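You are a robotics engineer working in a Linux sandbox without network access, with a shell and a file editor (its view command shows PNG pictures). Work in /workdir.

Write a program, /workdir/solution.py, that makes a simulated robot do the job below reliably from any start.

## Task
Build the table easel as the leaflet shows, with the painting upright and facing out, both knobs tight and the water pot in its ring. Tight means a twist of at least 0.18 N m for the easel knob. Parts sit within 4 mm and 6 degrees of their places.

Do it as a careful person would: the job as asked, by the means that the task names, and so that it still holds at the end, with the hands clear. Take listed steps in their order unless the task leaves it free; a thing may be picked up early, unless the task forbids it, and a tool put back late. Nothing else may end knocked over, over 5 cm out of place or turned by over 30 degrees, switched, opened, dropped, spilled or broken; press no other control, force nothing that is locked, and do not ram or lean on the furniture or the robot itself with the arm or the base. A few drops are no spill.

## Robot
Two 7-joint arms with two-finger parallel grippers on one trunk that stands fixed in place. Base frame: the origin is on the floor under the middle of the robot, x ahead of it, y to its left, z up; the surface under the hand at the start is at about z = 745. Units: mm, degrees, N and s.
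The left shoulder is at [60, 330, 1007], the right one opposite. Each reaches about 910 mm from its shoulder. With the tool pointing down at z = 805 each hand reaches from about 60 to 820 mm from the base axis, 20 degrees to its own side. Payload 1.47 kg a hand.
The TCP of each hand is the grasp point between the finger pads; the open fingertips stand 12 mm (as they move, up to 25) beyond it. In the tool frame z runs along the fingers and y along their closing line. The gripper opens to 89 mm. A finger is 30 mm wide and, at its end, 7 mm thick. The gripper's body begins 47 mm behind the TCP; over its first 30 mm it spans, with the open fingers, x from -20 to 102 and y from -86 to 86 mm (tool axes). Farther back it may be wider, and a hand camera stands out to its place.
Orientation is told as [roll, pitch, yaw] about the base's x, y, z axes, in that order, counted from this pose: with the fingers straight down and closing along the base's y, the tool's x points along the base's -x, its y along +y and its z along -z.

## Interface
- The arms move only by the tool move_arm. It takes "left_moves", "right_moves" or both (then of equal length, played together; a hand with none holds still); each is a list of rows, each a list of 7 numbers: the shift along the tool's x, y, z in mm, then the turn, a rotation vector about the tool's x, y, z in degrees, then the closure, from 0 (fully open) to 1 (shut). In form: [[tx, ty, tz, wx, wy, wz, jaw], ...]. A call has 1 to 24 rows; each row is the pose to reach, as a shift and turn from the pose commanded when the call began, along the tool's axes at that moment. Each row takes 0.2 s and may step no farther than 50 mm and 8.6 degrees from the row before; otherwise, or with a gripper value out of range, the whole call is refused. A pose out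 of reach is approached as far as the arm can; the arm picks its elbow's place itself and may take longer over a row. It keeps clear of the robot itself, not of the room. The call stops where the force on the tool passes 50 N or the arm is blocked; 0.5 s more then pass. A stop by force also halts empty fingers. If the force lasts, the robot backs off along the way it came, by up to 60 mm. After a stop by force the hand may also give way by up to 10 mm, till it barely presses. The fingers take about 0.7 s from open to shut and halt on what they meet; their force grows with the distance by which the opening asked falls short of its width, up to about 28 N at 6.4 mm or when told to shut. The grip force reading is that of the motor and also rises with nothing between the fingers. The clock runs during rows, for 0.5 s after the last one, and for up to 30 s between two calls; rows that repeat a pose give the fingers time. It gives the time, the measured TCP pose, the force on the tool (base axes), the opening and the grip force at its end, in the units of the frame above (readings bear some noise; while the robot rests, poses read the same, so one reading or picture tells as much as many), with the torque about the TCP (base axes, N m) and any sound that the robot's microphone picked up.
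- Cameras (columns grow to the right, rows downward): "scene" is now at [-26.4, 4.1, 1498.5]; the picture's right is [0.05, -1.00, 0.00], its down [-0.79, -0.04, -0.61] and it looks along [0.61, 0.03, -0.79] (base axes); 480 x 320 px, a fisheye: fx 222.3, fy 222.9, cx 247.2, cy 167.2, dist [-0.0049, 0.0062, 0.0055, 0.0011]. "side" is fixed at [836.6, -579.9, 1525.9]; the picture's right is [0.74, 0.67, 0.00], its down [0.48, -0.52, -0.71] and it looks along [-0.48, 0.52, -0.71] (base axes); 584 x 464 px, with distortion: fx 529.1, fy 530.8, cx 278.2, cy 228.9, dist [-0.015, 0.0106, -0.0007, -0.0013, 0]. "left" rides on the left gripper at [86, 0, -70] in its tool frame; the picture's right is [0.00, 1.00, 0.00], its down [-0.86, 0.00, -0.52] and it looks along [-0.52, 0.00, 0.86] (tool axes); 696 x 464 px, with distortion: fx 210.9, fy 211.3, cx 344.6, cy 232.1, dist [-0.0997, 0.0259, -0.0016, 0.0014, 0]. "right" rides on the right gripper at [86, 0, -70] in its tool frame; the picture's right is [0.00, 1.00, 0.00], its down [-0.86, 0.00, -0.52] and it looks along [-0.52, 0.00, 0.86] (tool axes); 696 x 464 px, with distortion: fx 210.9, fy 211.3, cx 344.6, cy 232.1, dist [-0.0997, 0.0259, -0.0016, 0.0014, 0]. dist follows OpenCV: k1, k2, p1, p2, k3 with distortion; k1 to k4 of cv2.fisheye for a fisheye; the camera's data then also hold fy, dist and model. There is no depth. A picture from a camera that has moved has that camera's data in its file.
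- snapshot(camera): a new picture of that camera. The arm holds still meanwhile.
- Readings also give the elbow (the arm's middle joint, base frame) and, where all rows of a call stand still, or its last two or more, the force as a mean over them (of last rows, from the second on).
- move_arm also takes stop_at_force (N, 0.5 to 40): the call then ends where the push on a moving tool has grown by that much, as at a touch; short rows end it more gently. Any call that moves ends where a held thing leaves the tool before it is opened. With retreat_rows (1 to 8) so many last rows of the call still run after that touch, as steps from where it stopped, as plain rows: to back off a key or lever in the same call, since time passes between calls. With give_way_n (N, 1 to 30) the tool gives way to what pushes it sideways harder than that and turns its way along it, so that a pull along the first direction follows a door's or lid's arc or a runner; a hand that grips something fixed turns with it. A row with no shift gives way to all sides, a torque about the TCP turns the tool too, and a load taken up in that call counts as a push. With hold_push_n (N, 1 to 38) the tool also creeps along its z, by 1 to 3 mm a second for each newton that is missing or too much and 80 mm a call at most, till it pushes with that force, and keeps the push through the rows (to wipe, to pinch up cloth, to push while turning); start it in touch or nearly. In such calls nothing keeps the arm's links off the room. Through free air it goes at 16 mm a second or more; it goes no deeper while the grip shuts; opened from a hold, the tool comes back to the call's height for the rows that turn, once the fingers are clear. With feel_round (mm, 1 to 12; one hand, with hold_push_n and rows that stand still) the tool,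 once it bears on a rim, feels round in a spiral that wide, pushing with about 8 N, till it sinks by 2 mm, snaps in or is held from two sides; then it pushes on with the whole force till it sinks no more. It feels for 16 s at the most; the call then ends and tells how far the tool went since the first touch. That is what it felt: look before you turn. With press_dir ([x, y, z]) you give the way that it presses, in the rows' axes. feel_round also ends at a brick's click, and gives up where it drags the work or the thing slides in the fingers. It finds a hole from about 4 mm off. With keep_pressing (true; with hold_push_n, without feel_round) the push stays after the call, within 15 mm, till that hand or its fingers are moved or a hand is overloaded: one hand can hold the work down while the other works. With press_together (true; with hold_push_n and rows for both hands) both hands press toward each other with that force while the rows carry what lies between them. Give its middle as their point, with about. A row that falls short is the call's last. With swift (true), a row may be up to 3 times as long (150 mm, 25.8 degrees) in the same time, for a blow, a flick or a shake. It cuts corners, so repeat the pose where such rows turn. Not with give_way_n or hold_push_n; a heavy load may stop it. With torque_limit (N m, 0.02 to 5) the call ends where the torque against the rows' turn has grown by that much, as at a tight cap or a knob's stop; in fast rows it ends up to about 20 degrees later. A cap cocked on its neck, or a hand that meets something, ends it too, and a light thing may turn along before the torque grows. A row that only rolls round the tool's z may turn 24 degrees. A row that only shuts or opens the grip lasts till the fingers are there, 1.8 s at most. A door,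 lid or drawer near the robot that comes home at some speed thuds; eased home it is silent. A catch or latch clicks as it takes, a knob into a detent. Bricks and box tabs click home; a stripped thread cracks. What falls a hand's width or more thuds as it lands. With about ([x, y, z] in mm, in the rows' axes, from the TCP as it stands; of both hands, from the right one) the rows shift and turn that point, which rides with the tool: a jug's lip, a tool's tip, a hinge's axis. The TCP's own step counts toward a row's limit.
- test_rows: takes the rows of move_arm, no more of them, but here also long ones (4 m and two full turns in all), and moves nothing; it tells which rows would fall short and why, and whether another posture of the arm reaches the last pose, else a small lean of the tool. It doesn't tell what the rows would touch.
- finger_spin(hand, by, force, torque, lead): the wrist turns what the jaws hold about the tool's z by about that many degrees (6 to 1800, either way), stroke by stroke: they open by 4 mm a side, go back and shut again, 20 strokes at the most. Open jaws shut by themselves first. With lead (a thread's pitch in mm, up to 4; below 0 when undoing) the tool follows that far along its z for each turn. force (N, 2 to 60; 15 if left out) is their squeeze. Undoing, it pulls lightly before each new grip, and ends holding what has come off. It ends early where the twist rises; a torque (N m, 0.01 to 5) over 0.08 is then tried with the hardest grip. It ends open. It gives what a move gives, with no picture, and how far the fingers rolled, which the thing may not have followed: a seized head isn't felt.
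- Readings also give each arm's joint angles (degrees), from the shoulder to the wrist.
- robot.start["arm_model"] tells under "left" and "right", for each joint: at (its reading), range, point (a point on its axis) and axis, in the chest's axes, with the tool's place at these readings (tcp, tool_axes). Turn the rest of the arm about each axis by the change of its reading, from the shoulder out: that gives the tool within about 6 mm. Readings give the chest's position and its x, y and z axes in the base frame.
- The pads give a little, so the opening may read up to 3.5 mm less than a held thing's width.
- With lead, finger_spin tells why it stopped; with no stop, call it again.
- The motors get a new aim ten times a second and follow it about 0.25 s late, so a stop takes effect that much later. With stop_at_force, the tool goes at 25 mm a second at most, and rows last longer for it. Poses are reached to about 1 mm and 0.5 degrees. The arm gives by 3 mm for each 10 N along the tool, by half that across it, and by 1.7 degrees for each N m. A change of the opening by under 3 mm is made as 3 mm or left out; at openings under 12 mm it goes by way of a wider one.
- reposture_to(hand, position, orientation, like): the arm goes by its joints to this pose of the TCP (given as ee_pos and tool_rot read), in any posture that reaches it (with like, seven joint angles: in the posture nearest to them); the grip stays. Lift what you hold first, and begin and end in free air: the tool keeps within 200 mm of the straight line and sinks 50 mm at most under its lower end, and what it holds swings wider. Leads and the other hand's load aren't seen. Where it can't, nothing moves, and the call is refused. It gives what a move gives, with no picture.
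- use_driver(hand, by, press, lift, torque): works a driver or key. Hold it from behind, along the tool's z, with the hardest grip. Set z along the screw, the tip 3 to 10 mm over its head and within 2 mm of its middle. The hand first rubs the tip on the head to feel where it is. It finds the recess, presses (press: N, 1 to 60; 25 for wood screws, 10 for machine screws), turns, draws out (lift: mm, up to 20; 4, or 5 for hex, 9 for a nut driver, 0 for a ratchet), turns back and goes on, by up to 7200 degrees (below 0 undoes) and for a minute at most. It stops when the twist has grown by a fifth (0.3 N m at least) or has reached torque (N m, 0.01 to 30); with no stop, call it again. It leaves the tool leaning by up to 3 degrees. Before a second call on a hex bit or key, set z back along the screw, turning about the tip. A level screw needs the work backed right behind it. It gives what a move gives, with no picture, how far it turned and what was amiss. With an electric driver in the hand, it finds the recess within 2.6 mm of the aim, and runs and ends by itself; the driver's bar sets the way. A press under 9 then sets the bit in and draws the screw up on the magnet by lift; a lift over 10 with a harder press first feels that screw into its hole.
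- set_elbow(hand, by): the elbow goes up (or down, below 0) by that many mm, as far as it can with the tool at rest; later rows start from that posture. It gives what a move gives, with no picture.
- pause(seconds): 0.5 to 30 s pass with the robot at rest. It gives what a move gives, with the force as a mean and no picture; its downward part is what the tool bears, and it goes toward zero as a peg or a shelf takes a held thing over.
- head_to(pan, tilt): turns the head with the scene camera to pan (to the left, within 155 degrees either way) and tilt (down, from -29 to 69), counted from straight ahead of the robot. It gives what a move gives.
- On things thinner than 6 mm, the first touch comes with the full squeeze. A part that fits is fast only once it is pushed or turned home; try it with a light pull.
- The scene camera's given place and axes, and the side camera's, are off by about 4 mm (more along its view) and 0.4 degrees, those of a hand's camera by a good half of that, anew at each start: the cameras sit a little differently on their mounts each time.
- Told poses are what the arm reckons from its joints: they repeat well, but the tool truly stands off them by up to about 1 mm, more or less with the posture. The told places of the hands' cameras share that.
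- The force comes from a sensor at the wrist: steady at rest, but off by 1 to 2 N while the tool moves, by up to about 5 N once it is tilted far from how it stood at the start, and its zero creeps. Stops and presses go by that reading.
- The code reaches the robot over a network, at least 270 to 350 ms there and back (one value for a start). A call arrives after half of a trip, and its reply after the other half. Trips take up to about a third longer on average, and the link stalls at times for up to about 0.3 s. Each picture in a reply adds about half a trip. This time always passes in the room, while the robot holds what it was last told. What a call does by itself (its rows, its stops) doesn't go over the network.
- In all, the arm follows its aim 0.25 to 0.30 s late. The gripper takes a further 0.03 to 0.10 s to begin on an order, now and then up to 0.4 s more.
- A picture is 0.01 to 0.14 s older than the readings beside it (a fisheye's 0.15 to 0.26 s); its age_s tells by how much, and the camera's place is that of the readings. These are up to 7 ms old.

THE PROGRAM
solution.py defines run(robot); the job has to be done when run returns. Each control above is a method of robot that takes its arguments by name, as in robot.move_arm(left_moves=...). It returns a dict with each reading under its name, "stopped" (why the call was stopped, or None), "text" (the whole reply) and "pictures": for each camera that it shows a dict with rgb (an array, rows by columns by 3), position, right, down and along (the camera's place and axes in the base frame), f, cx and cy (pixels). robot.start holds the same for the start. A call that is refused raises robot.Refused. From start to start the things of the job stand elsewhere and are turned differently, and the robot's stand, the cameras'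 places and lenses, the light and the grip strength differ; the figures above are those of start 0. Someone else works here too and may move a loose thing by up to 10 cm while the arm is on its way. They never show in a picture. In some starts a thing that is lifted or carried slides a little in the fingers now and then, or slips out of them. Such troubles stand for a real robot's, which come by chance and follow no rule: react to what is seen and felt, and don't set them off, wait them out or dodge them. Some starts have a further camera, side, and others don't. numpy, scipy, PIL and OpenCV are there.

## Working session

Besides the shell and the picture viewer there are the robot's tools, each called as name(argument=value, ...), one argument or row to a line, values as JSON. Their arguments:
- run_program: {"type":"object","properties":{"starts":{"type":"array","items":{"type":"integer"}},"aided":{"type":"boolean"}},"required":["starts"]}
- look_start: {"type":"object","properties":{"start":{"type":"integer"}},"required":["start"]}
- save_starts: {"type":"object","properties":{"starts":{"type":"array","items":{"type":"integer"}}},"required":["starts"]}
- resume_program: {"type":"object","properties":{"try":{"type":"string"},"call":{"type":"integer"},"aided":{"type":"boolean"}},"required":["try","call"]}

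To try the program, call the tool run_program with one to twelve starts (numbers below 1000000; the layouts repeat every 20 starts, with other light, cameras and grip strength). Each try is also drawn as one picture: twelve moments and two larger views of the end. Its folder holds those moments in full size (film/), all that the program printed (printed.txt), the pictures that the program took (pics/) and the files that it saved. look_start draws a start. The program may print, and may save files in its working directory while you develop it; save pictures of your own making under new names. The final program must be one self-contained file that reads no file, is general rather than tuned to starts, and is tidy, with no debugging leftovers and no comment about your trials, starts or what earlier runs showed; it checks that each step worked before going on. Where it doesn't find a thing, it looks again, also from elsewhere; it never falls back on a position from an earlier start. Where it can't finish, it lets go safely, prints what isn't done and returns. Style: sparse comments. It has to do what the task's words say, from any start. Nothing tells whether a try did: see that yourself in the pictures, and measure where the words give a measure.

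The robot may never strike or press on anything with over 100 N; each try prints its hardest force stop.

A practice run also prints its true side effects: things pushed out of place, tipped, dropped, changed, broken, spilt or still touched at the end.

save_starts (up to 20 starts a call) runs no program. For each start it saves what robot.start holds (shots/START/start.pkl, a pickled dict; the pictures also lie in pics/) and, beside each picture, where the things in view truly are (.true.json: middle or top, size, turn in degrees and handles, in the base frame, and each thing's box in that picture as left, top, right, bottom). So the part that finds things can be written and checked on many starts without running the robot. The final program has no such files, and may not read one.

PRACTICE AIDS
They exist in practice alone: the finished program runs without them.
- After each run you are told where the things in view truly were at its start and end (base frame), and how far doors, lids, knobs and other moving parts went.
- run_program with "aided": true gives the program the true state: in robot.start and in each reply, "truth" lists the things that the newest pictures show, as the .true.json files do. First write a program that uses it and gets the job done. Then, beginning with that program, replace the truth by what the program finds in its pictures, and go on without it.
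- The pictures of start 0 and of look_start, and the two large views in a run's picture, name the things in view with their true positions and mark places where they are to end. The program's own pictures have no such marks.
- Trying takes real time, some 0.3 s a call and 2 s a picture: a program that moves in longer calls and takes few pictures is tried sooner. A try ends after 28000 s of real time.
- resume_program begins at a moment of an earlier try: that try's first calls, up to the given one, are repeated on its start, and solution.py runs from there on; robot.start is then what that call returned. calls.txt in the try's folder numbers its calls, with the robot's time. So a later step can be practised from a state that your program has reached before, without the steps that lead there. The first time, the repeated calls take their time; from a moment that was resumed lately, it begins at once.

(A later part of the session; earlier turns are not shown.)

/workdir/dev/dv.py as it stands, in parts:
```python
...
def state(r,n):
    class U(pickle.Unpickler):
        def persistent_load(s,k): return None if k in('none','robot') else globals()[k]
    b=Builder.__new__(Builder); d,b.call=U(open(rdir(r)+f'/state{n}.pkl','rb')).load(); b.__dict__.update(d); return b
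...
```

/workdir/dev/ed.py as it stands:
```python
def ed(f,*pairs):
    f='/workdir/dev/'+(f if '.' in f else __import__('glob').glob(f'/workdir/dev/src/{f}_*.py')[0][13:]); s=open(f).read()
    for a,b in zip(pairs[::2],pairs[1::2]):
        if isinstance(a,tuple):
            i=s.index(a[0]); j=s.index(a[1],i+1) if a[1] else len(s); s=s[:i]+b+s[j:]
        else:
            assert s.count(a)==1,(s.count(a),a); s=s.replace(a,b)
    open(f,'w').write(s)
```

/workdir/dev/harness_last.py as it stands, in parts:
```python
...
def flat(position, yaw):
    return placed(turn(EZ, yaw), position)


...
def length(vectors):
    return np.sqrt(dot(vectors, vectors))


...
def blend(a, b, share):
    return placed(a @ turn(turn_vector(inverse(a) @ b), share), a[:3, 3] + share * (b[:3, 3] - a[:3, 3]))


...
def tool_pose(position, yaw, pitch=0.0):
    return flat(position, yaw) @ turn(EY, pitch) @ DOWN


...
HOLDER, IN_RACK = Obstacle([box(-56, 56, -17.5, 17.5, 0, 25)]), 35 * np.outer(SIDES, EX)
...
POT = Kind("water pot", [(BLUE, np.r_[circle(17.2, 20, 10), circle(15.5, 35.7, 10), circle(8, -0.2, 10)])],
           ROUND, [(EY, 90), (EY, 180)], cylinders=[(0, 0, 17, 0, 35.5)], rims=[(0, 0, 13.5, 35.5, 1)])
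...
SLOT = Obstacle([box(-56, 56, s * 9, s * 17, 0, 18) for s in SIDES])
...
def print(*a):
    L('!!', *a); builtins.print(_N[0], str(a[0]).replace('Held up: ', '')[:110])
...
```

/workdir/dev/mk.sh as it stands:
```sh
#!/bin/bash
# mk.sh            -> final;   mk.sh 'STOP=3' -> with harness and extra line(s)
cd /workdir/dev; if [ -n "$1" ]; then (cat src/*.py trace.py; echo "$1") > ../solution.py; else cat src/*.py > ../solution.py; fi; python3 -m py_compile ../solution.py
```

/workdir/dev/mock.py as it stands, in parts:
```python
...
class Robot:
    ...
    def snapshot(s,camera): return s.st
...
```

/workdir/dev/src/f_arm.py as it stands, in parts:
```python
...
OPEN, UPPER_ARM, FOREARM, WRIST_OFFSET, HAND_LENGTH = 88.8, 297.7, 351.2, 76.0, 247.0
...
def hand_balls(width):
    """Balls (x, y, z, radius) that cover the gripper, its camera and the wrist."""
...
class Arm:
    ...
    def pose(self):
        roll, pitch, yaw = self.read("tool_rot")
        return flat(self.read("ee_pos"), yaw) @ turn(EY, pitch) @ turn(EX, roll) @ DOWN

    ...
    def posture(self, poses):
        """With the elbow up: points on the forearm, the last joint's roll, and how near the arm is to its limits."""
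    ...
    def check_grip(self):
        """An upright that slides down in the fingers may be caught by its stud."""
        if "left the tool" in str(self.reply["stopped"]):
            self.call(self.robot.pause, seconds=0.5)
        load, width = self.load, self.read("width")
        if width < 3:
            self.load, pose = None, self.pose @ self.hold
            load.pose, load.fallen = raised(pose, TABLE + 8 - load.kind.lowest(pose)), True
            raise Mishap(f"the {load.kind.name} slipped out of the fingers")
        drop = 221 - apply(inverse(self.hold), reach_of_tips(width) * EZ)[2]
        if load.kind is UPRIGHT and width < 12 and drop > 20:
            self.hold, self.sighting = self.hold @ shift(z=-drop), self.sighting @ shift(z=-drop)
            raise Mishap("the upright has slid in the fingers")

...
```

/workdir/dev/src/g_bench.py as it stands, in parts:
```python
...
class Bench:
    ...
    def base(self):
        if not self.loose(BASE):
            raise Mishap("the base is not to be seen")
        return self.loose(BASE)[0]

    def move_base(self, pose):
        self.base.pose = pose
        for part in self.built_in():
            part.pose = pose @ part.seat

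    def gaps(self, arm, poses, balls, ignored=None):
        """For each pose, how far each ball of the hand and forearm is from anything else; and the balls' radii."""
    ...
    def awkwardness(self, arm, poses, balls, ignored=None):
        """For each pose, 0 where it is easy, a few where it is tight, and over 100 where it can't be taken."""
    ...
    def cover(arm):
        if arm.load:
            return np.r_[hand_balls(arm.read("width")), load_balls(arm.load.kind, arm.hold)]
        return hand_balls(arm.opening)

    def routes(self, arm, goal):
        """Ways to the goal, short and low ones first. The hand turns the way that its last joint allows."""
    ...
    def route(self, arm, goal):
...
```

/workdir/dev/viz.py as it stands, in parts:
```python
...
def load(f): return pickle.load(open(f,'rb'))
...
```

View /workdir/pics/a.png

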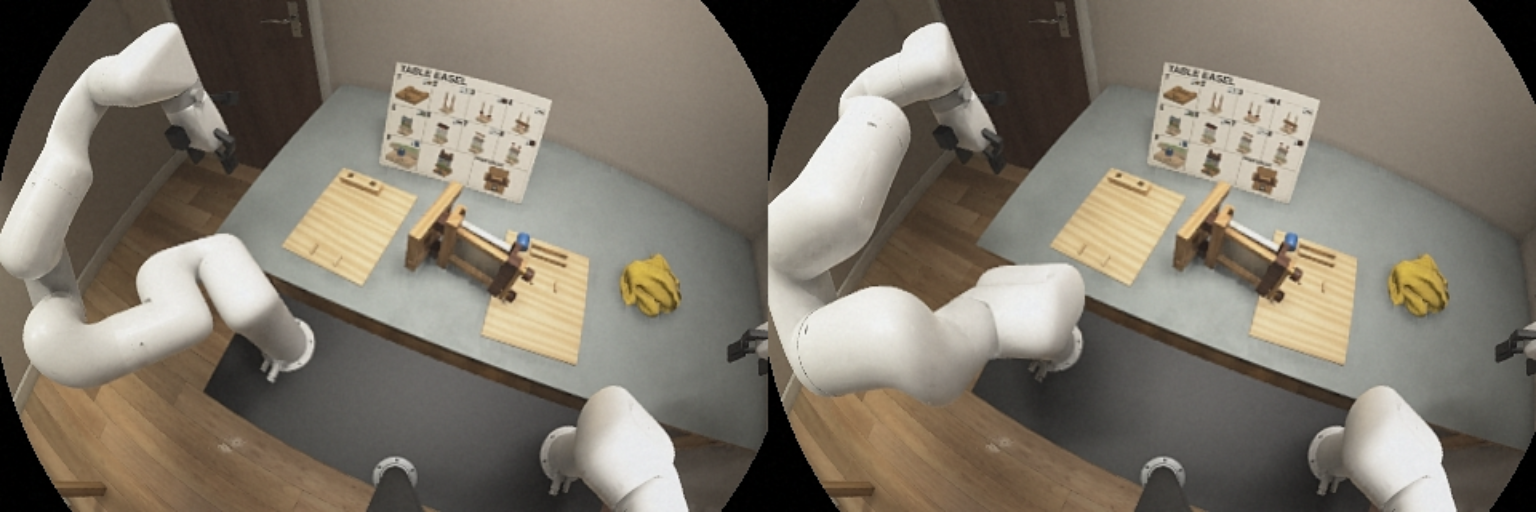

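```bash
cd /workdir; cat > solution.py <<'E'
import cv2, numpy as np, pickle
def run(robot):
    r = robot.pause(seconds=0.5)
    pickle.dump({k: v for k, v in r.items() if k != 'pictures'}, open('r.pkl', 'wb'))
    print(r['t'], *[(h, r[h+'_ee_pos'], r[h+'_tool_rot'], r[h+'_joint angles'], r[h+'_elbow'], r[h+'_wrist_force']) for h in ('left','right')])
    p = robot.snapshot(camera='scene')['pictures']['scene']; cv2.imwrite('a.png', p['rgb'][..., ::-1])
    p = robot.snapshot(camera='left')['pictures']['left']; cv2.imwrite('b.png', p['rgb'][..., ::-1])
E
```

```text
(no output)
```

resume_program(
  try="034_start310",
  call=666,
)

```text
start 310: the program ran to its end; ended at 1446 s after 3 calls; force stops 0; side effects: ea knob1 is still touched; picture: runs/036_start310/film.png
truly, at the start (base frame, mm): easel base middle [428.0, 86.0, 759.0], turned 119.0 degrees; easel upright middle [532.0, 405.0, 872.0], turned -94.0 degrees; riser block middle [465.0, 474.0, 760.0], turned 83.0 degrees; easel upright middle [527.0, 336.0, 872.0], turned -94.0 degrees; riser block middle [512.0, 283.0, 764.0], turned -7.0 degrees; canvas ledge middle [374.0, 347.0, 765.0], turned -94.0 degrees; flower painting middle [520.0, -160.0, 813.0], turned -90.0 degrees; clamp bar middle [431.0, -160.0, 773.0], turned -90.0 degrees; head rail middle [293.0, 353.0, 766.0], turned -94.0 degrees; blue water pot middle [355.0, -137.0, 771.0], turned 48.0 degrees; easel knob middle [377.0, -310.0, 757.0], turned 68.0 degrees; easel knob middle [221.0, -243.0, 757.0], turned -89.0 degrees; easel fittings board middle [410.0, -160.0, 758.0], turned -90.0 degrees; easel parts board middle [412.0, 344.0, 761.0], turned -94.0 degrees; easel leaflet middle [736.0, 160.0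, 878.0], turned -86.0 degrees
truly, at the end (base frame, mm): easel base middle [423.0, 176.0, 812.0], turned 81.0 degrees; easel upright middle [397.0, 110.0, 916.0], turned -101.0 degrees; riser block middle [410.0, 185.0, 871.0], turned -101.0 degrees; easel upright middle [389.0, 55.0, 821.0], turned -99.0 degrees; riser block middle [401.0, 128.0, 777.0], turned -9.0 degrees; canvas ledge middle [412.0, 135.0, 836.0], turned 81.0 degrees; flower painting middle [414.0, 67.0, 840.0], turned 81.0 degrees; clamp bar middle [397.0, 24.0, 902.0], turned 81.0 degrees; head rail middle [378.0, -4.0, 920.0], turned 82.0 degrees; blue water pot middle [512.0, -85.0, 770.0], turned 92.0 degrees; easel knob middle [372.0, -47.0, 882.0], turned -143.0 degrees; easel knob middle [380.0, 8.0, 976.0], turned 155.0 degrees; easel fittings board middle [405.0, -167.0, 758.0], turned -88.0 degrees; easel leaflet middle [736.0, 160.0, 878.0], turned -86.0 degrees; yellow t-shirt middle [555.0, -486.0, 773.0], its own corners (two of the hem, then the upper outer ends) [[492.0, -468.0, 747.0], [521.0, -555.0, 747.0], [551.0, -582.0, 746.0], [511.0, -404.0, 746.0]], the middle of its top edge [655.0, -507.0, 747.0], 20% lying open; easel parts board middle [412.0, 344.0, 761.0], turned -94.0 degrees
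1445.1 ('left', [434.1, -58.1, 931.9], [-0.1, -0.3, 51.1], [-98.1, -18.7, 139.7, 104.0, 13.3, 62.0, -92.0], [112.0, 204.0, 1272.1], [-0.1, -0.3, 0.1]) ('right', [253.4, -529.1, 1060.8], [0.0, 0.1, -179.6], [-25.8, -41.3, -13.8, 135.5, -9.0, 85.0, -35.9], [-85.0, -274.0, 1261.0], [-0.8, -0.3, -0.1])
```

```bash
cd /workdir; cp dev/final_v3.py solution.py; cd runs/036_start310; ls; python3 -c "
import cv2,numpy as np
a=cv2.resize(cv2.imread('a.png'),(696,464)); b=cv2.imread('b.png'); c=cv2.imread('../034_start310/pics/721_left.png'); d=cv2.imread('../034_start310/pics/723_left.png');e=cv2.imread('../034_start310/pics/719_left.png')
cv2.imwrite('/workdir/pics/a.png',np.vstack([np.hstack([e,c]),np.hstack([d,b]),np.hstack([a,a*0])]))"
```

```text
a.png
b.png
calls.txt
film
film.png
pics
printed.txt
r.pkl
solution.py
```

View /workdir/pics/a.png

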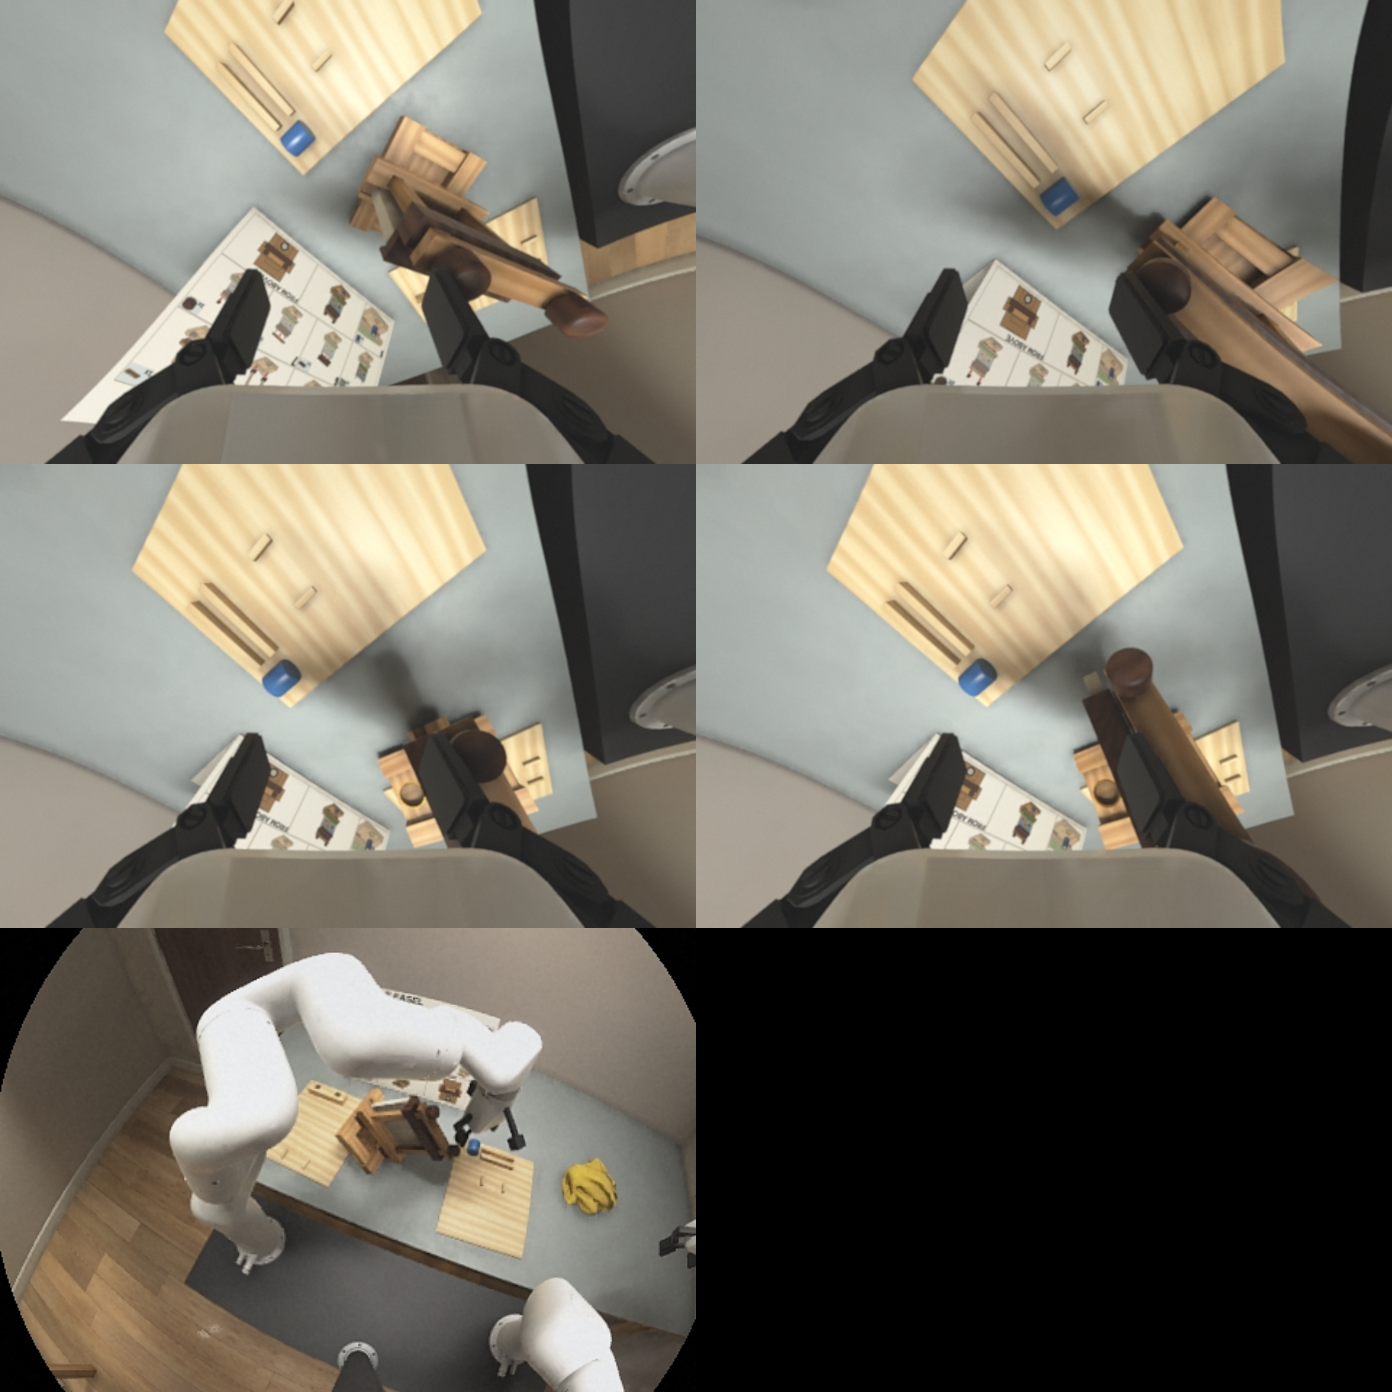

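```bash
cd /workdir/dev; grep -n "def gap_to" -A8 src/*.py; grep -n "def blend" -A8 src/*.py; grep -n "def ramp" -A4 src/*.py; cat > t41.py <<'E'
from dv import *
b=state('032_201',10)
b.move_base(flat([428,86,b.base.pose[2,3]],119))
b.parts=[p for p in b.parts if p.kind not in (HOLDER,SLOT,POT)]; b.fixtures=[]; b.boards=[]
arm=b.arms[0]; arm.reply=pickle.load(open('/workdir/runs/036_start310/r.pkl','rb'))
A=tool_pose([495.3,-5.6,1008],51.5); B=tool_pose([527.8,-104.7,938],51.5); C=tool_pose([434.1,-58.1,931.9],51.1)
for w in (0,OPEN):
    print('opening',w,'gaps',b.gaps(arm,np.array([A,B,C]),hand_balls(w))[0].min(1),'cost',b.awkwardness(arm,np.array([A,B,C]),hand_balls(w)))
arm.aim=A; arm.opening=OPEN
r=b.route(arm,B); print(r[:,:3,3]); print(b.gaps(arm,r,hand_balls(OPEN))[0].min(1))
fine=np.array([blend(A,r[0],s) for s in np.linspace(0,1,8)]); print(b.gaps(arm,fine,hand_balls(OPEN))[0].min(1))
E
python3 t41.py; cat mock.py | head -60
```

```text
src/b_shapes.py:55:def gap_to(boxes, points):
src/b_shapes.py-56-    """How far each point lies outside the nearest of the boxes."""
src/b_shapes.py-57-    centres, halves = boxes.mean(1).T[..., None], np.ptp(boxes, axis=1).T[..., None] / 2
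src/b_shapes.py-58-    beyond = np.abs(points.T[:, None] - centres) - halves
src/b_shapes.py-59-    return (np.sqrt((np.maximum(beyond, 0) ** 2).sum(0)) + np.minimum(beyond.max(0), 0)).min(0)
src/b_shapes.py-60-
src/b_shapes.py-61-
src/b_shapes.py-62-class Shape:
src/b_shapes.py-63-    """Boxes, upright cylinders (x, y, radius, z0, z1) and flat rims (x, y, radius, z, facing up or down).
src/a_geometry.py:98:def blend(a, b, share):
src/a_geometry.py-99-    return placed(a @ turn(turn_vector(inverse(a) @ b), share), a[:3, 3] + share * (b[:3, 3] - a[:3, 3]))
src/a_geometry.py-100-
src/a_geometry.py-101-
src/a_geometry.py-102-def twist(step):
src/a_geometry.py-103-    return placed(turn(step[3:], np.degrees(1.0)), step[:3])
src/a_geometry.py-104-
src/a_geometry.py-105-
src/a_geometry.py-106-def untwist(pose):
src/c_views.py:8:def ramp(values, start, end):
src/c_views.py-9-    return np.clip((values - start) / (end - start), 0, 1)
src/c_views.py-10-
src/c_views.py-11-
src/c_views.py-12-class View:
opening 0 gaps [29.14 50.   25.51] cost [0.   0.02 0.  ]
opening 88.8 gaps [-3.68 50.   25.51] cost [113.     0.02   0.  ]
[[ 503.42  -30.38  990.5 ]
 [ 511.55  -55.15  973.  ]
 [ 519.67  -79.92  955.5 ]
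 [ 527.8  -104.7   938.  ]]
[12.07 18.45 38.55 50.  ]
[-3.68 -2.47 -4.41 -2.5   1.1   4.76  8.41 12.07]
import glob,sys,pickle,time
import os; os.chdir('/workdir'); sys.path.insert(0,'/workdir'); from tr import truth
for _f in sorted(glob.glob('/workdir/dev/src/*.py')): exec(compile(open(_f).read(),_f,'exec'))
np.set_printoptions(suppress=True,linewidth=200,precision=0)
NM={'base':BASE,'upright':UPRIGHT,'painting':PAINTING,'ledge':LEDGE,'bar':CLAMP,'rail':RAIL,'block':RISER,'pot':POT,'knob':KNOB}
def alltruth(n):
    s=n%20; T=truth(s)
    for f in glob.glob(f'/workdir/runs/01[23]_start{s}/*1.pkl'): T+=pickle.load(open(f,'rb'))['truth']
    T=[dict(t) for t in {(t['name'],*t['centre']):t for t in T}.values()]
    for t in T:
        if n//20%2: t['centre']=[t['centre'][0],-t['centre'][1],t['centre'][2]]; t['yaw']=180-t.get('yaw',0)
        if n//40%2 and t['name'].endswith('base'): t['yaw']+=180
    return T
class Robot:
    Refused=ZeroDivisionError
    def __init__(s,n):
        s.n=n; s.start=pickle.load(open(f'/workdir/shots/{n%20}/start.pkl','rb')); s.st=dict(s.start); s.t=0; s.warn=[]
    def move_arm(s,**kw):
        h='left' if 'left_moves' in kw else 'right'; arm=s.b.arms[h=='right']; a=arm.pose; roll=arm.roll; prev=np.eye(4)
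        for r in kw[h+'_moves']:
            d=placed(turn(r[3:6]),r[:3]); assert distance(d,prev)<=50 and (angle_between(d,prev)<=8.6 or (angle_between(d,prev)<=24 and distance(d,prev)<1e-3)),(distance(d,prev),angle_between(d,prev)); prev=d
            p=a@d; _,ro,lim=arm.posture(p[None]); old=roll; roll+=wrap(ro[0]-roll)
            if s.t>12 and (abs(roll)>163 or lim[0,:4].max()>=1): s.warn.append((int(roll),int(lim[0].argmax())))
        s.t+=.2*len(kw[h+'_moves'])+.85
        st=s.st=dict(s.st); st[h+'_ee_pos']=p[:3,3]; st[h+'_tool_rot']=Rotation.from_matrix((p@DOWN)[:3,:3]).as_euler('xyz',degrees=True); st[h+'_joint angles']=[0]*6+[roll*arm.sense]
        st[h+'_width']=max(88.8*(1-r[6]),s.w if r[6]>.99 else 0); st['stopped']=None; return st
    def snapshot(s,camera): return s.st
    def set_elbow(s,**k): return s.st
def survey(b):
    for arm in b.arms: b.park(arm)
    b.fixtures=[]
    for t in alltruth(R.n):
        n=t['name'].split()[-1]
        if n in NM:
            k=NM[n]; p=flat(t['centre'],t['yaw'])@turn(EY,round(t['tilt']/90)*90)@shift(*-k.middle); b.parts.append(Thing(k,p,.7))
        if n=='board': b.boards.append(Thing(BOARD,flat([*t['centre'][:2],745],t['yaw'])))
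        if n=='leaflet': b.fixtures.append(Thing(LEAFLET,flat(t['centre'],t['yaw'])@shift(0,-96,-133)@turn(EX,62)))
        if n=='t-shirt': b.fixtures.append(Thing(Obstacle([box(-80,80,-90,115,0,75)]),shift(*t['centre'][:2],745)))
    b.parts+=[Thing(SLOT,p.pose) for p in b.loose(PAINTING)]
    a,c=[u.pose[:3,3] for u in b.loose(UPRIGHT)]; b.parts.append(Thing(HOLDER,flat([*(a+c)[:2]/2,753],heading(a-c))))
    b.spots=[p for p in lattice([box(330,760,-480,480,745,745)],48) if all(gap_to(BOARD.hull,apply(inverse(o.pose),[p]))>45 for o in b.boards)]+[apply(o.pose,[x,y,8]) for o in b.boards for x in range(-80,81,40) for y in (-62,62)]
    return True
Bench.survey=survey
fit=lambda shape,pose,*a,**k:pose; likeness=lambda *a,**k:(.7,1); agreement=lambda *a,**k:(.8,100); polish=lambda t,*a,**k:t; sweep=lambda s,p,*a:p[0]
View=lambda *a:type('V',(),{'blockers':[],'pose':np.eye(4)})()
Chart=lambda *a:type('C',(),{'top':np.zeros(1),'find':lambda *a:[]})()
Arm.follow_load=lambda a,*b:setattr(a.load,'pose',a.pose@a.hold)
Builder.screw_on=lambda s,arm,home: arm.put(home)
Builder.press_home=lambda s,arm,home,f=0: arm.put(home)
_plan=Handler.plan; _do=persist
def plan(s,t,step):
    r=_plan(s,t,step); R.w=r[2].width; R.pl.append('%s%.0f/%d%s'%(r[1].hand[0],r[0],180-tilt_of(t.pose@r[3]@r[2].pose),'' if r[4] else '*')); R.worst=max(R.worst,r[0]+50*(not r[4])); return r
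def persist(f,*a):
    R.pl=[]; R.warn=[]; R.worst=0
    try: _do(f,*a)
    finally:
        if a and (R.warn or R.worst>9): out.append(a[0].kind.name[:2]+':'+','.join(R.pl[1::2][:3] or R.pl[:1])+(str(R.warn[0]) if R.warn else ''))
Handler.plan=plan
_lift=Handler.lift
def lift(s,arm):
```

```bash
cd /workdir/dev; (timeout 280 python3 mock.py 'range(40)' > m_before.txt 2>&1); python3 - <<'E'
from ed import ed
ed('g','''        costs = self.awkwardness(arm, choices, self.cover(arm)) + (1.2 if arm.load else 0.4) * np.arange(5)
''','''        balls = self.cover(arm) if arm.load else np.r_[self.cover(arm), hand_balls(OPEN)] + [0, 0, 0, 10]
        costs = self.awkwardness(arm, choices, balls) + (1.2 if arm.load else 0.4) * np.arange(5)
''','''"""Views from the first of the poses that can be taken, if need be from higher up."""''',
'''"""Views from the first of the poses that can be taken, if need be from higher up. Shut fingers open there."""''',
('''        at_ends = self.gaps(arm, ends, balls)[0].min(1)''','''                margin = (gaps'''),
'''        at_ends = np.maximum(self.gaps(arm, ends, balls)[0].min(1), 0)
        for poses in self.routes(arm, goal):
            if arm.posture(poses)[2][:, :2].max() < 1:
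                checked = np.r_[poses, [blend(arm.aim, poses[0], 0.5), blend([arm.aim, *poses][-2], goal, 0.5)]]
                gaps = self.gaps(arm, checked, balls)[0].min(1)
                wanted = (at_ends - 2 + 0.15 * length(checked[:, None, :3, 3] - ends[:, :3, 3])).min(1)
''')
E
python3 t41.py | tail -9; (timeout 280 python3 mock.py 'range(40)' > m_after.txt 2>&1); wc -l m_before.txt m_after.txt; paste -d'|' <(cut -c1-90 m_before.txt) <(cut -c1-90 m_after.txt) | head -50
```

```text
opening 88.8 gaps [-3.68 50.   25.51] cost [113.     0.02   0.  ]
[[ 503.42  -30.38 1008.  ]
 [ 511.55  -55.15 1008.  ]
 [ 519.67  -79.92 1008.  ]
 [ 527.8  -104.7  1008.  ]
 [ 527.8  -104.7   973.  ]
 [ 527.8  -104.7   938.  ]]
[13.32 38.23 50.   50.   50.   50.  ]
[-3.68 -1.88  0.2   1.34  3.72  6.69  9.94 13.32]
  6 m_before.txt
  6 m_after.txt
 12 total
2 kn:r0/0*,r0/0|2 kn:r0/0*,r0/0
3 kn:r0/0*,r1/0|3 kn:r0/0*,r1/0
10 kn:r1/15*,r0/0|10 kn:r1/15*,r0/0
16 kn:r0/15*,r0/0|16 kn:r0/15*,r0/0
22 kn:l0/0*,l0/0|22 kn:l0/0*,l0/0
23 kn:l0/0*,l1/0|23 kn:l0/0*,l1/0
```

```bash
cd /workdir/dev; sed -n 60,100p mock.py; cat m_after.txt; cd ../runs/034_start310;  python3 - <<'E'
import json,glob,re,cv2,numpy as np
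fs=sorted(glob.glob('pics/*.json'),key=lambda f:int(re.findall(r'\d+',f)[0]))
ims=[]
for f in fs:
    n=int(re.findall(r'\d+',f)[0])
    if 425<=n<580:
        j=json.load(open(f)); 
        if j['position'][2]<960:
            print(f,j['position'],j['along'])
            im=cv2.resize(cv2.imread(f[:-4]+'png')[60:400,120:570],None,fx=.7,fy=.7,interpolation=cv2.INTER_AREA); cv2.putText(im,str(n),(5,20),0,.7,(0,0,255),2); ims.append(im)
while len(ims)%5: ims.append(ims[0]*0)
cv2.imwrite('/workdir/pics/a.png',np.vstack([np.hstack(ims[i:i+5]) for i in range(0,len(ims),5)]))
E
```

```text
def lift(s,arm):
    a=arm.aim; _lift(s,arm)
    if length((arm.aim-a)[:2,3])>3: out.append('SLANT'+arm.load.kind.name[:3])
Handler.lift=lift
_init=Bench.__init__; _park=Bench.park
def init(s,r): _init(s,r); r.b=s
def park(s,a):
    try: _park(s,a)
    except Mishap: out.append('PARK'); raise
Bench.__init__=init; Bench.park=park
import builtins
def print(*a): out.append('!'+' '.join(map(str,a))[9:60])
if __name__=='__main__':
  for n in eval(sys.argv[1]):
    R=Robot(n); R.w=0; out=[]; t0=time.time()
    run(R)
    if len(out)>1: builtins.print(n,*dict.fromkeys(o for o in out if 'is built' not in o),flush=True)
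2 kn:r0/0*,r0/0
3 kn:r0/0*,r1/0
10 kn:r1/15*,r0/0
16 kn:r0/15*,r0/0
22 kn:l0/0*,l0/0
23 kn:l0/0*,l1/0
pics/427_right.json [327.2, -177.2, 882.9] [-0.6125, -0.3779, -0.6943]
pics/431_right.json [311.8, -184.7, 820.6] [-0.6097, -0.3835, -0.6937]
pics/433_right.json [310.7, -184.9, 861.3] [-0.6066, -0.3831, -0.6966]
pics/435_right.json [402.2, -168.6, 881.1] [-0.3559, 0.6242, -0.6956]
pics/454_right.json [532.5, -193.6, 863.0] [-0.8021, 0.3801, -0.4605]
pics/462_right.json [542.0, -171.4, 864.3] [-0.8466, 0.2684, -0.4596]
pics/475_right.json [533.9, -184.0, 872.1] [-0.8052, 0.3235, -0.4971]
pics/484_right.json [532.5, -170.3, 879.2] [-0.7993, 0.2567, -0.5433]
pics/496_right.json [546.2, -135.8, 866.7] [-0.8715, 0.0819, -0.4836]
pics/509_right.json [546.3, -136.1, 866.8] [-0.871, 0.0902, -0.483]
pics/522_right.json [546.4, -136.9, 866.9] [-0.8692, 0.0969, -0.4847]
pics/534_right.json [546.4, -134.5, 867.2] [-0.8713, 0.0847, -0.4833]
pics/543_right.json [546.3, -138.2, 868.2] [-0.8696, 0.1025, -0.483]
pics/547_right.json [474.9, -130.8, 867.6] [-0.5145, 0.0693, -0.8547]
pics/549_right.json [474.6, -130.2, 908.8] [-0.5087, 0.0638, -0.8586]
pics/551_right.json [476.3, -202.1, 918.7] [0.0004, 0.5171, -0.8559]
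pics/561_right.json [560.1, -117.5, 921.4] [-0.5177, 0.0028, -0.8556]
pics/565_right.json [560.2, -117.0, 856.0] [-0.5173, 0.0025, -0.8558]
pics/567_right.json [560.1, -117.7, 895.8] [-0.5178, 0.0029, -0.8555]
pics/569_right.json [547.6, -160.3, 905.7] [-0.4466, 0.2638, -0.8549]
```

View /workdir/pics/a.png

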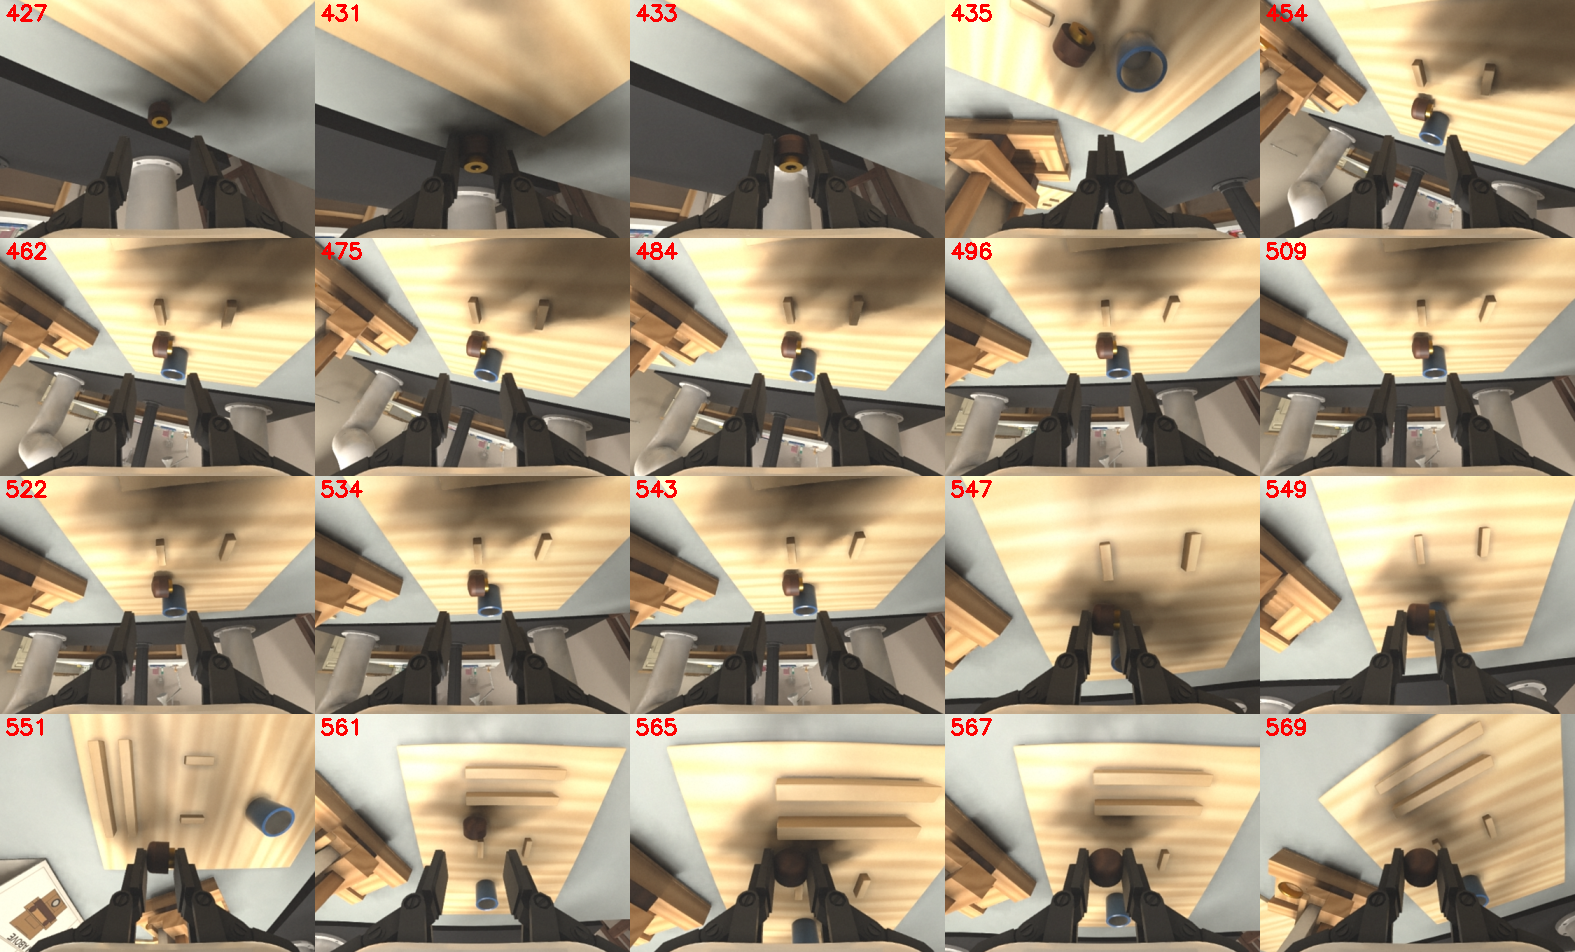

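```bash
cd /workdir/dev; cat src/d_parts.py; grep -n "class Thing" -A22 src/*.py; grep -n "class Obstacle" -A14 src/*.py
```

```text
# ---------------------------------------------------------------- the kit (origins on the underside, front is -y)

class Kind(Shape):
    """A shape with a name, the number of turns that leave it alike and the other ways in which it may lie.

    paint is its colour throughout, or pairs of a colour and of points just outside its surface.
    """

    def __init__(self, name, paint, fold, tipped, *solids, **details):
        super().__init__(*solids, **details)
        self.name, self.paint, self.fold = name, paint, fold
        self.rests = [np.eye(4)] + [turn(axis, degrees) for axis, degrees in tipped]
        self.alike = [turn(EZ, 360 * i / fold) for i in range(fold)]
        self.cells = lattice(self.hull, 3 * self.spacing)

    def period(self, pose):
        """The turn about the vertical that leaves it alike, lying so."""
        return 360 / self.fold if abs(pose[2, 2]) > 0.7 else 360

    def painted(self, eye):
        if isinstance(self.paint, int):
            return [(self.paint, self.cells)]
        return [(colour, points[~self.hides(points, eye)]) for colour, points in self.paint]


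class Obstacle(Shape):
    """Boxes to keep clear of."""

    def __init__(self, boxes):
        self.hull = self.opaque = np.array(boxes)
        self.bounds, self.cylinders = np.array([self.hull[:, 0].min(0), self.hull[:, 1].max(0)]), ()


class Thing:
    """Something on the table. Once it is built in, seat is its pose on the base."""

    def __init__(self, kind, pose, merit=0.0, fallen=False):
        self.kind, self.pose, self.merit, self.fallen = kind, pose, merit, fallen
        self.seat, self.tries, self.failed_grasps = None, 0, []

    @property
    def middle(self):
        return apply(self.pose, self.kind.middle)


def circle(radius, z, count=8):
    return np.array([apply(turn(EZ, 360 * i / count), [radius, 0, z]) for i in range(count)])


def stripe(y, z):
    return np.linspace([-60, y, z], [60, y, z], 9)


TABLE, SPAN, SOCKET_Y, RING_Y = 745.0, 55.0, 14.0, -61.0
SIDES, ROUND, SMALL = (-1, 1), 24, 40
HOLES = [square(s * SPAN, 0, 16.5) for s in SIDES]
FLOWERS = [(WHITE, stripe(0, 119.1)), (GREEN, stripe(-7.4, 21)), (BLUE, stripe(-7.4, 111)),
           (YELLOW, circle(11, -7.4)[:, [0, 2, 1]] + 82 * EZ)]
ROLLED = [(EX, 90), (EX, -90), (EX, 180)]

BASE = Kind("base", OAK, 1, [],
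            [piece for s in SIDES for piece in pierced(box(s * 39, s * 71, -89, 89, 0, 28),
                                                       square(s * SPAN, SOCKET_Y, 15.6, 6))]
            + [box(-39, 39, -89, 89, 0, 6), box(-39, 39, 54, 84, 0, 22), box(-39, 39, -86, -36, 0, 18)],
            rims=[(0, RING_Y, 18, 18.5, 1)], spacing=4)
UPRIGHT = Kind("upright",
               [(OAK, np.concatenate([circle(7.7, z, 4) for z in (80, 120, 160, 200, 208)] + [circle(4.3, 218.2)])),
                (STEEL, np.concatenate([circle(3.1, z, 6) for z in (221, 227, 233)]))], 4,
               [(EY, 90), (EY, 82), (EY, 98)],
               [square(0, 0, 15, 0, 210), square(0, 0, 10, 217.9, 218)], [(0, 0, 2.9, 218, 237)],
               fillers=[square(0, 0, 12.5, 210, 214), square(0, 0, 10, 214, 218)])
STUD = Shape([square(0, 0, 15, 203, 210)], [(0, 0, 2.9, 218, 236.8)], fillers=UPRIGHT.opaque, spacing=1.5)
HOLDER, IN_RACK = Obstacle([box(-56, 56, -17.5, 17.5, 0, 25)]), 35 * np.outer(SIDES, EX)
RACK = Kind("pair of uprights",
            [(colour, np.concatenate(points + IN_RACK[:, None])) for colour, points in UPRIGHT.paint], 2, [],
            np.concatenate(UPRIGHT.boxes + IN_RACK[:, None, None]), [(x, 0, 2.9, 218, 237) for x, _, _ in IN_RACK],
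            fillers=[*HOLDER.hull, *np.concatenate(UPRIGHT.opaque + IN_RACK[:, None, None])])
RISER = Kind("riser", WALNUT, 4, [(EY, 90)], pierced(square(0, 0, 32, 0, 22), square(0, 0, 16.5)), spacing=2)
LEDGE = Kind("ledge", OAK, 1, ROLLED, pierced(box(-90, 90, -13, 18, 0, 24), *HOLES)
             + [box(-90, 90, -38, -13, 0, 12), box(-90, 90, -38, -31, 0, 20)])
PAINTING = Kind("painting", FLOWERS, 1, [(EX, -90)], [box(-74, 74, -7.3, 7.3, 0, 119)], spacing=4)
CLAMP = Kind("clamp bar", WALNUT, 1, ROLLED, pierced(box(-75, 75, -13, 13, 5, 35), *HOLES)
             + [box(-75, 75, -40, -13, 9, 18), box(-75, 75, -40, -35, 0, 18)])
RAIL = Kind("head rail", OAK, 2, [(EX, 90)], [box(-75, 75, -12, 12, 0, 10)],
            rims=[(s * SPAN, 0, 3.75, z, up) for s in SIDES for z, up in ((0, -1), (10, 1))])
KNOB = Kind("knob",
            [(WALNUT, np.r_[circle(14.2, 12), circle(8, 24), circle(12, 3.8)]), (YELLOW, circle(6.5, -0.2, 12))],
            ROUND, [(EY, 90), (EY, 180)], cylinders=[(0, 0, 9, 0, 4), (0, 0, 14, 4, 19)],
            rims=[(0, 0, 3.8, 0, -1)], dome=6, spacing=2)
POT = Kind("water pot", [(BLUE, np.r_[circle(17.2, 20, 10), circle(15.5, 35.7, 10), circle(8, -0.2, 10)])],
           ROUND, [(EY, 90), (EY, 180)], cylinders=[(0, 0, 17, 0, 35.5)], rims=[(0, 0, 13.5, 35.5, 1)])
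BOARD = Kind("board", PALE, 2, [], [box(-120, 120, -150, 150, 0, 8)], spacing=10)
LEAFLET = Obstacle([box(-228, 228, -5, 305, -200, 5)])
SLOT = Obstacle([box(-56, 56, s * 9, s * 17, 0, 18) for s in SIDES])
src/d_parts.py:36:class Thing:
src/d_parts.py-37-    """Something on the table. Once it is built in, seat is its pose on the base."""
src/d_parts.py-38-
src/d_parts.py-39-    def __init__(self, kind, pose, merit=0.0, fallen=False):
src/d_parts.py-40-        self.kind, self.pose, self.merit, self.fallen = kind, pose, merit, fallen
src/d_parts.py-41-        self.seat, self.tries, self.failed_grasps = None, 0, []
src/d_parts.py-42-
src/d_parts.py-43-    @property
src/d_parts.py-44-    def middle(self):
src/d_parts.py-45-        return apply(self.pose, self.kind.middle)
src/d_parts.py-46-
src/d_parts.py-47-
src/d_parts.py-48-def circle(radius, z, count=8):
src/d_parts.py-49-    return np.array([apply(turn(EZ, 360 * i / count), [radius, 0, z]) for i in range(count)])
src/d_parts.py-50-
src/d_parts.py-51-
src/d_parts.py-52-def stripe(y, z):
src/d_parts.py-53-    return np.linspace([-60, y, z], [60, y, z], 9)
src/d_parts.py-54-
src/d_parts.py-55-
src/d_parts.py-56-TABLE, SPAN, SOCKET_Y, RING_Y = 745.0, 55.0, 14.0, -61.0
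src/d_parts.py-57-SIDES, ROUND, SMALL = (-1, 1), 24, 40
src/d_parts.py-58-HOLES = [square(s * SPAN, 0, 16.5) for s in SIDES]
src/d_parts.py:28:class Obstacle(Shape):
src/d_parts.py-29-    """Boxes to keep clear of."""
src/d_parts.py-30-
src/d_parts.py-31-    def __init__(self, boxes):
src/d_parts.py-32-        self.hull = self.opaque = np.array(boxes)
src/d_parts.py-33-        self.bounds, self.cylinders = np.array([self.hull[:, 0].min(0), self.hull[:, 1].max(0)]), ()
src/d_parts.py-34-
src/d_parts.py-35-
src/d_parts.py-36-class Thing:
src/d_parts.py-37-    """Something on the table. Once it is built in, seat is its pose on the base."""
src/d_parts.py-38-
src/d_parts.py-39-    def __init__(self, kind, pose, merit=0.0, fallen=False):
src/d_parts.py-40-        self.kind, self.pose, self.merit, self.fallen = kind, pose, merit, fallen
src/d_parts.py-41-        self.seat, self.tries, self.failed_grasps = None, 0, []
src/d_parts.py-42-
```

```bash
cd /workdir/runs; for r in 017 018 019 020 021 022 023 024 025 026 027 028 029 030 031 032 034; do n=$(ls -d ${r}_* 2>/dev/null | wc -l); d=$(grep -l "^DROP\|; DROP" ${r}_*/solution.py 2>/dev/null | wc -l); echo "$r n=$n drop=$d: $(cat ${r}_*/printed.txt 2>/dev/null | grep -o "the [a-z ]* slipped out" | sed 's/the //; s/ slipped out//' | sort | uniq -c | tr -s ' \n' ' ')"; done; grep -l "painting slipped" */printed.txt
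```

```text
017 n=1 drop=0: 
018 n=1 drop=0:  1 upright 
019 n=1 drop=0: 
020 n=8 drop=8:  2 clamp bar 1 head rail 1 knob 3 ledge 3 riser 5 upright 2 water pot 
021 n=8 drop=8:  6 clamp bar 1 knob 3 ledge 2 riser 7 upright 3 water pot 
022 n=8 drop=0:  2 knob 2 ledge 1 riser 1 upright 
023 n=8 drop=8:  3 clamp bar 4 head rail 3 knob 2 ledge 1 riser 2 upright 2 water pot 
024 n=8 drop=0:  1 clamp bar 1 riser 1 upright 
025 n=1 drop=0: 
026 n=1 drop=0:  1 riser 
027 n=8 drop=0:  1 head rail 1 knob 2 upright 
028 n=8 drop=0:  1 clamp bar 1 upright 1 water pot 
029 n=1 drop=0: 
030 n=1 drop=0: 
031 n=8 drop=0:  2 upright 
032 n=7 drop=0:  1 ledge 1 riser 1 water pot 
034 n=8 drop=0:  1 clamp bar 2 head rail 1 knob 1 ledge 1 riser 1 upright 4 water pot 
added nominal screwing + draw_plumb; testing aided harness (forced lean when base x>500)
032 (aided 200,201,120,221,205,203,207): lean fixed. 120: pot slipped, rolled to x=129 against robot (not found; AREA starts at 150). 201: knob missed 11x (look into)

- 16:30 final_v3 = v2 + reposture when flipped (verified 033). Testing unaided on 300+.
```

```bash
cd /workdir/dev; ./mk.sh; cp ../solution.py final_v4.py; ./mk.sh 'STOP=99; MAXT=2600; MAXR=6000; DROP={POT:.8, KNOB:.35, CLAMP:.25, RAIL:.25}'
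```

```text
(no output)
```

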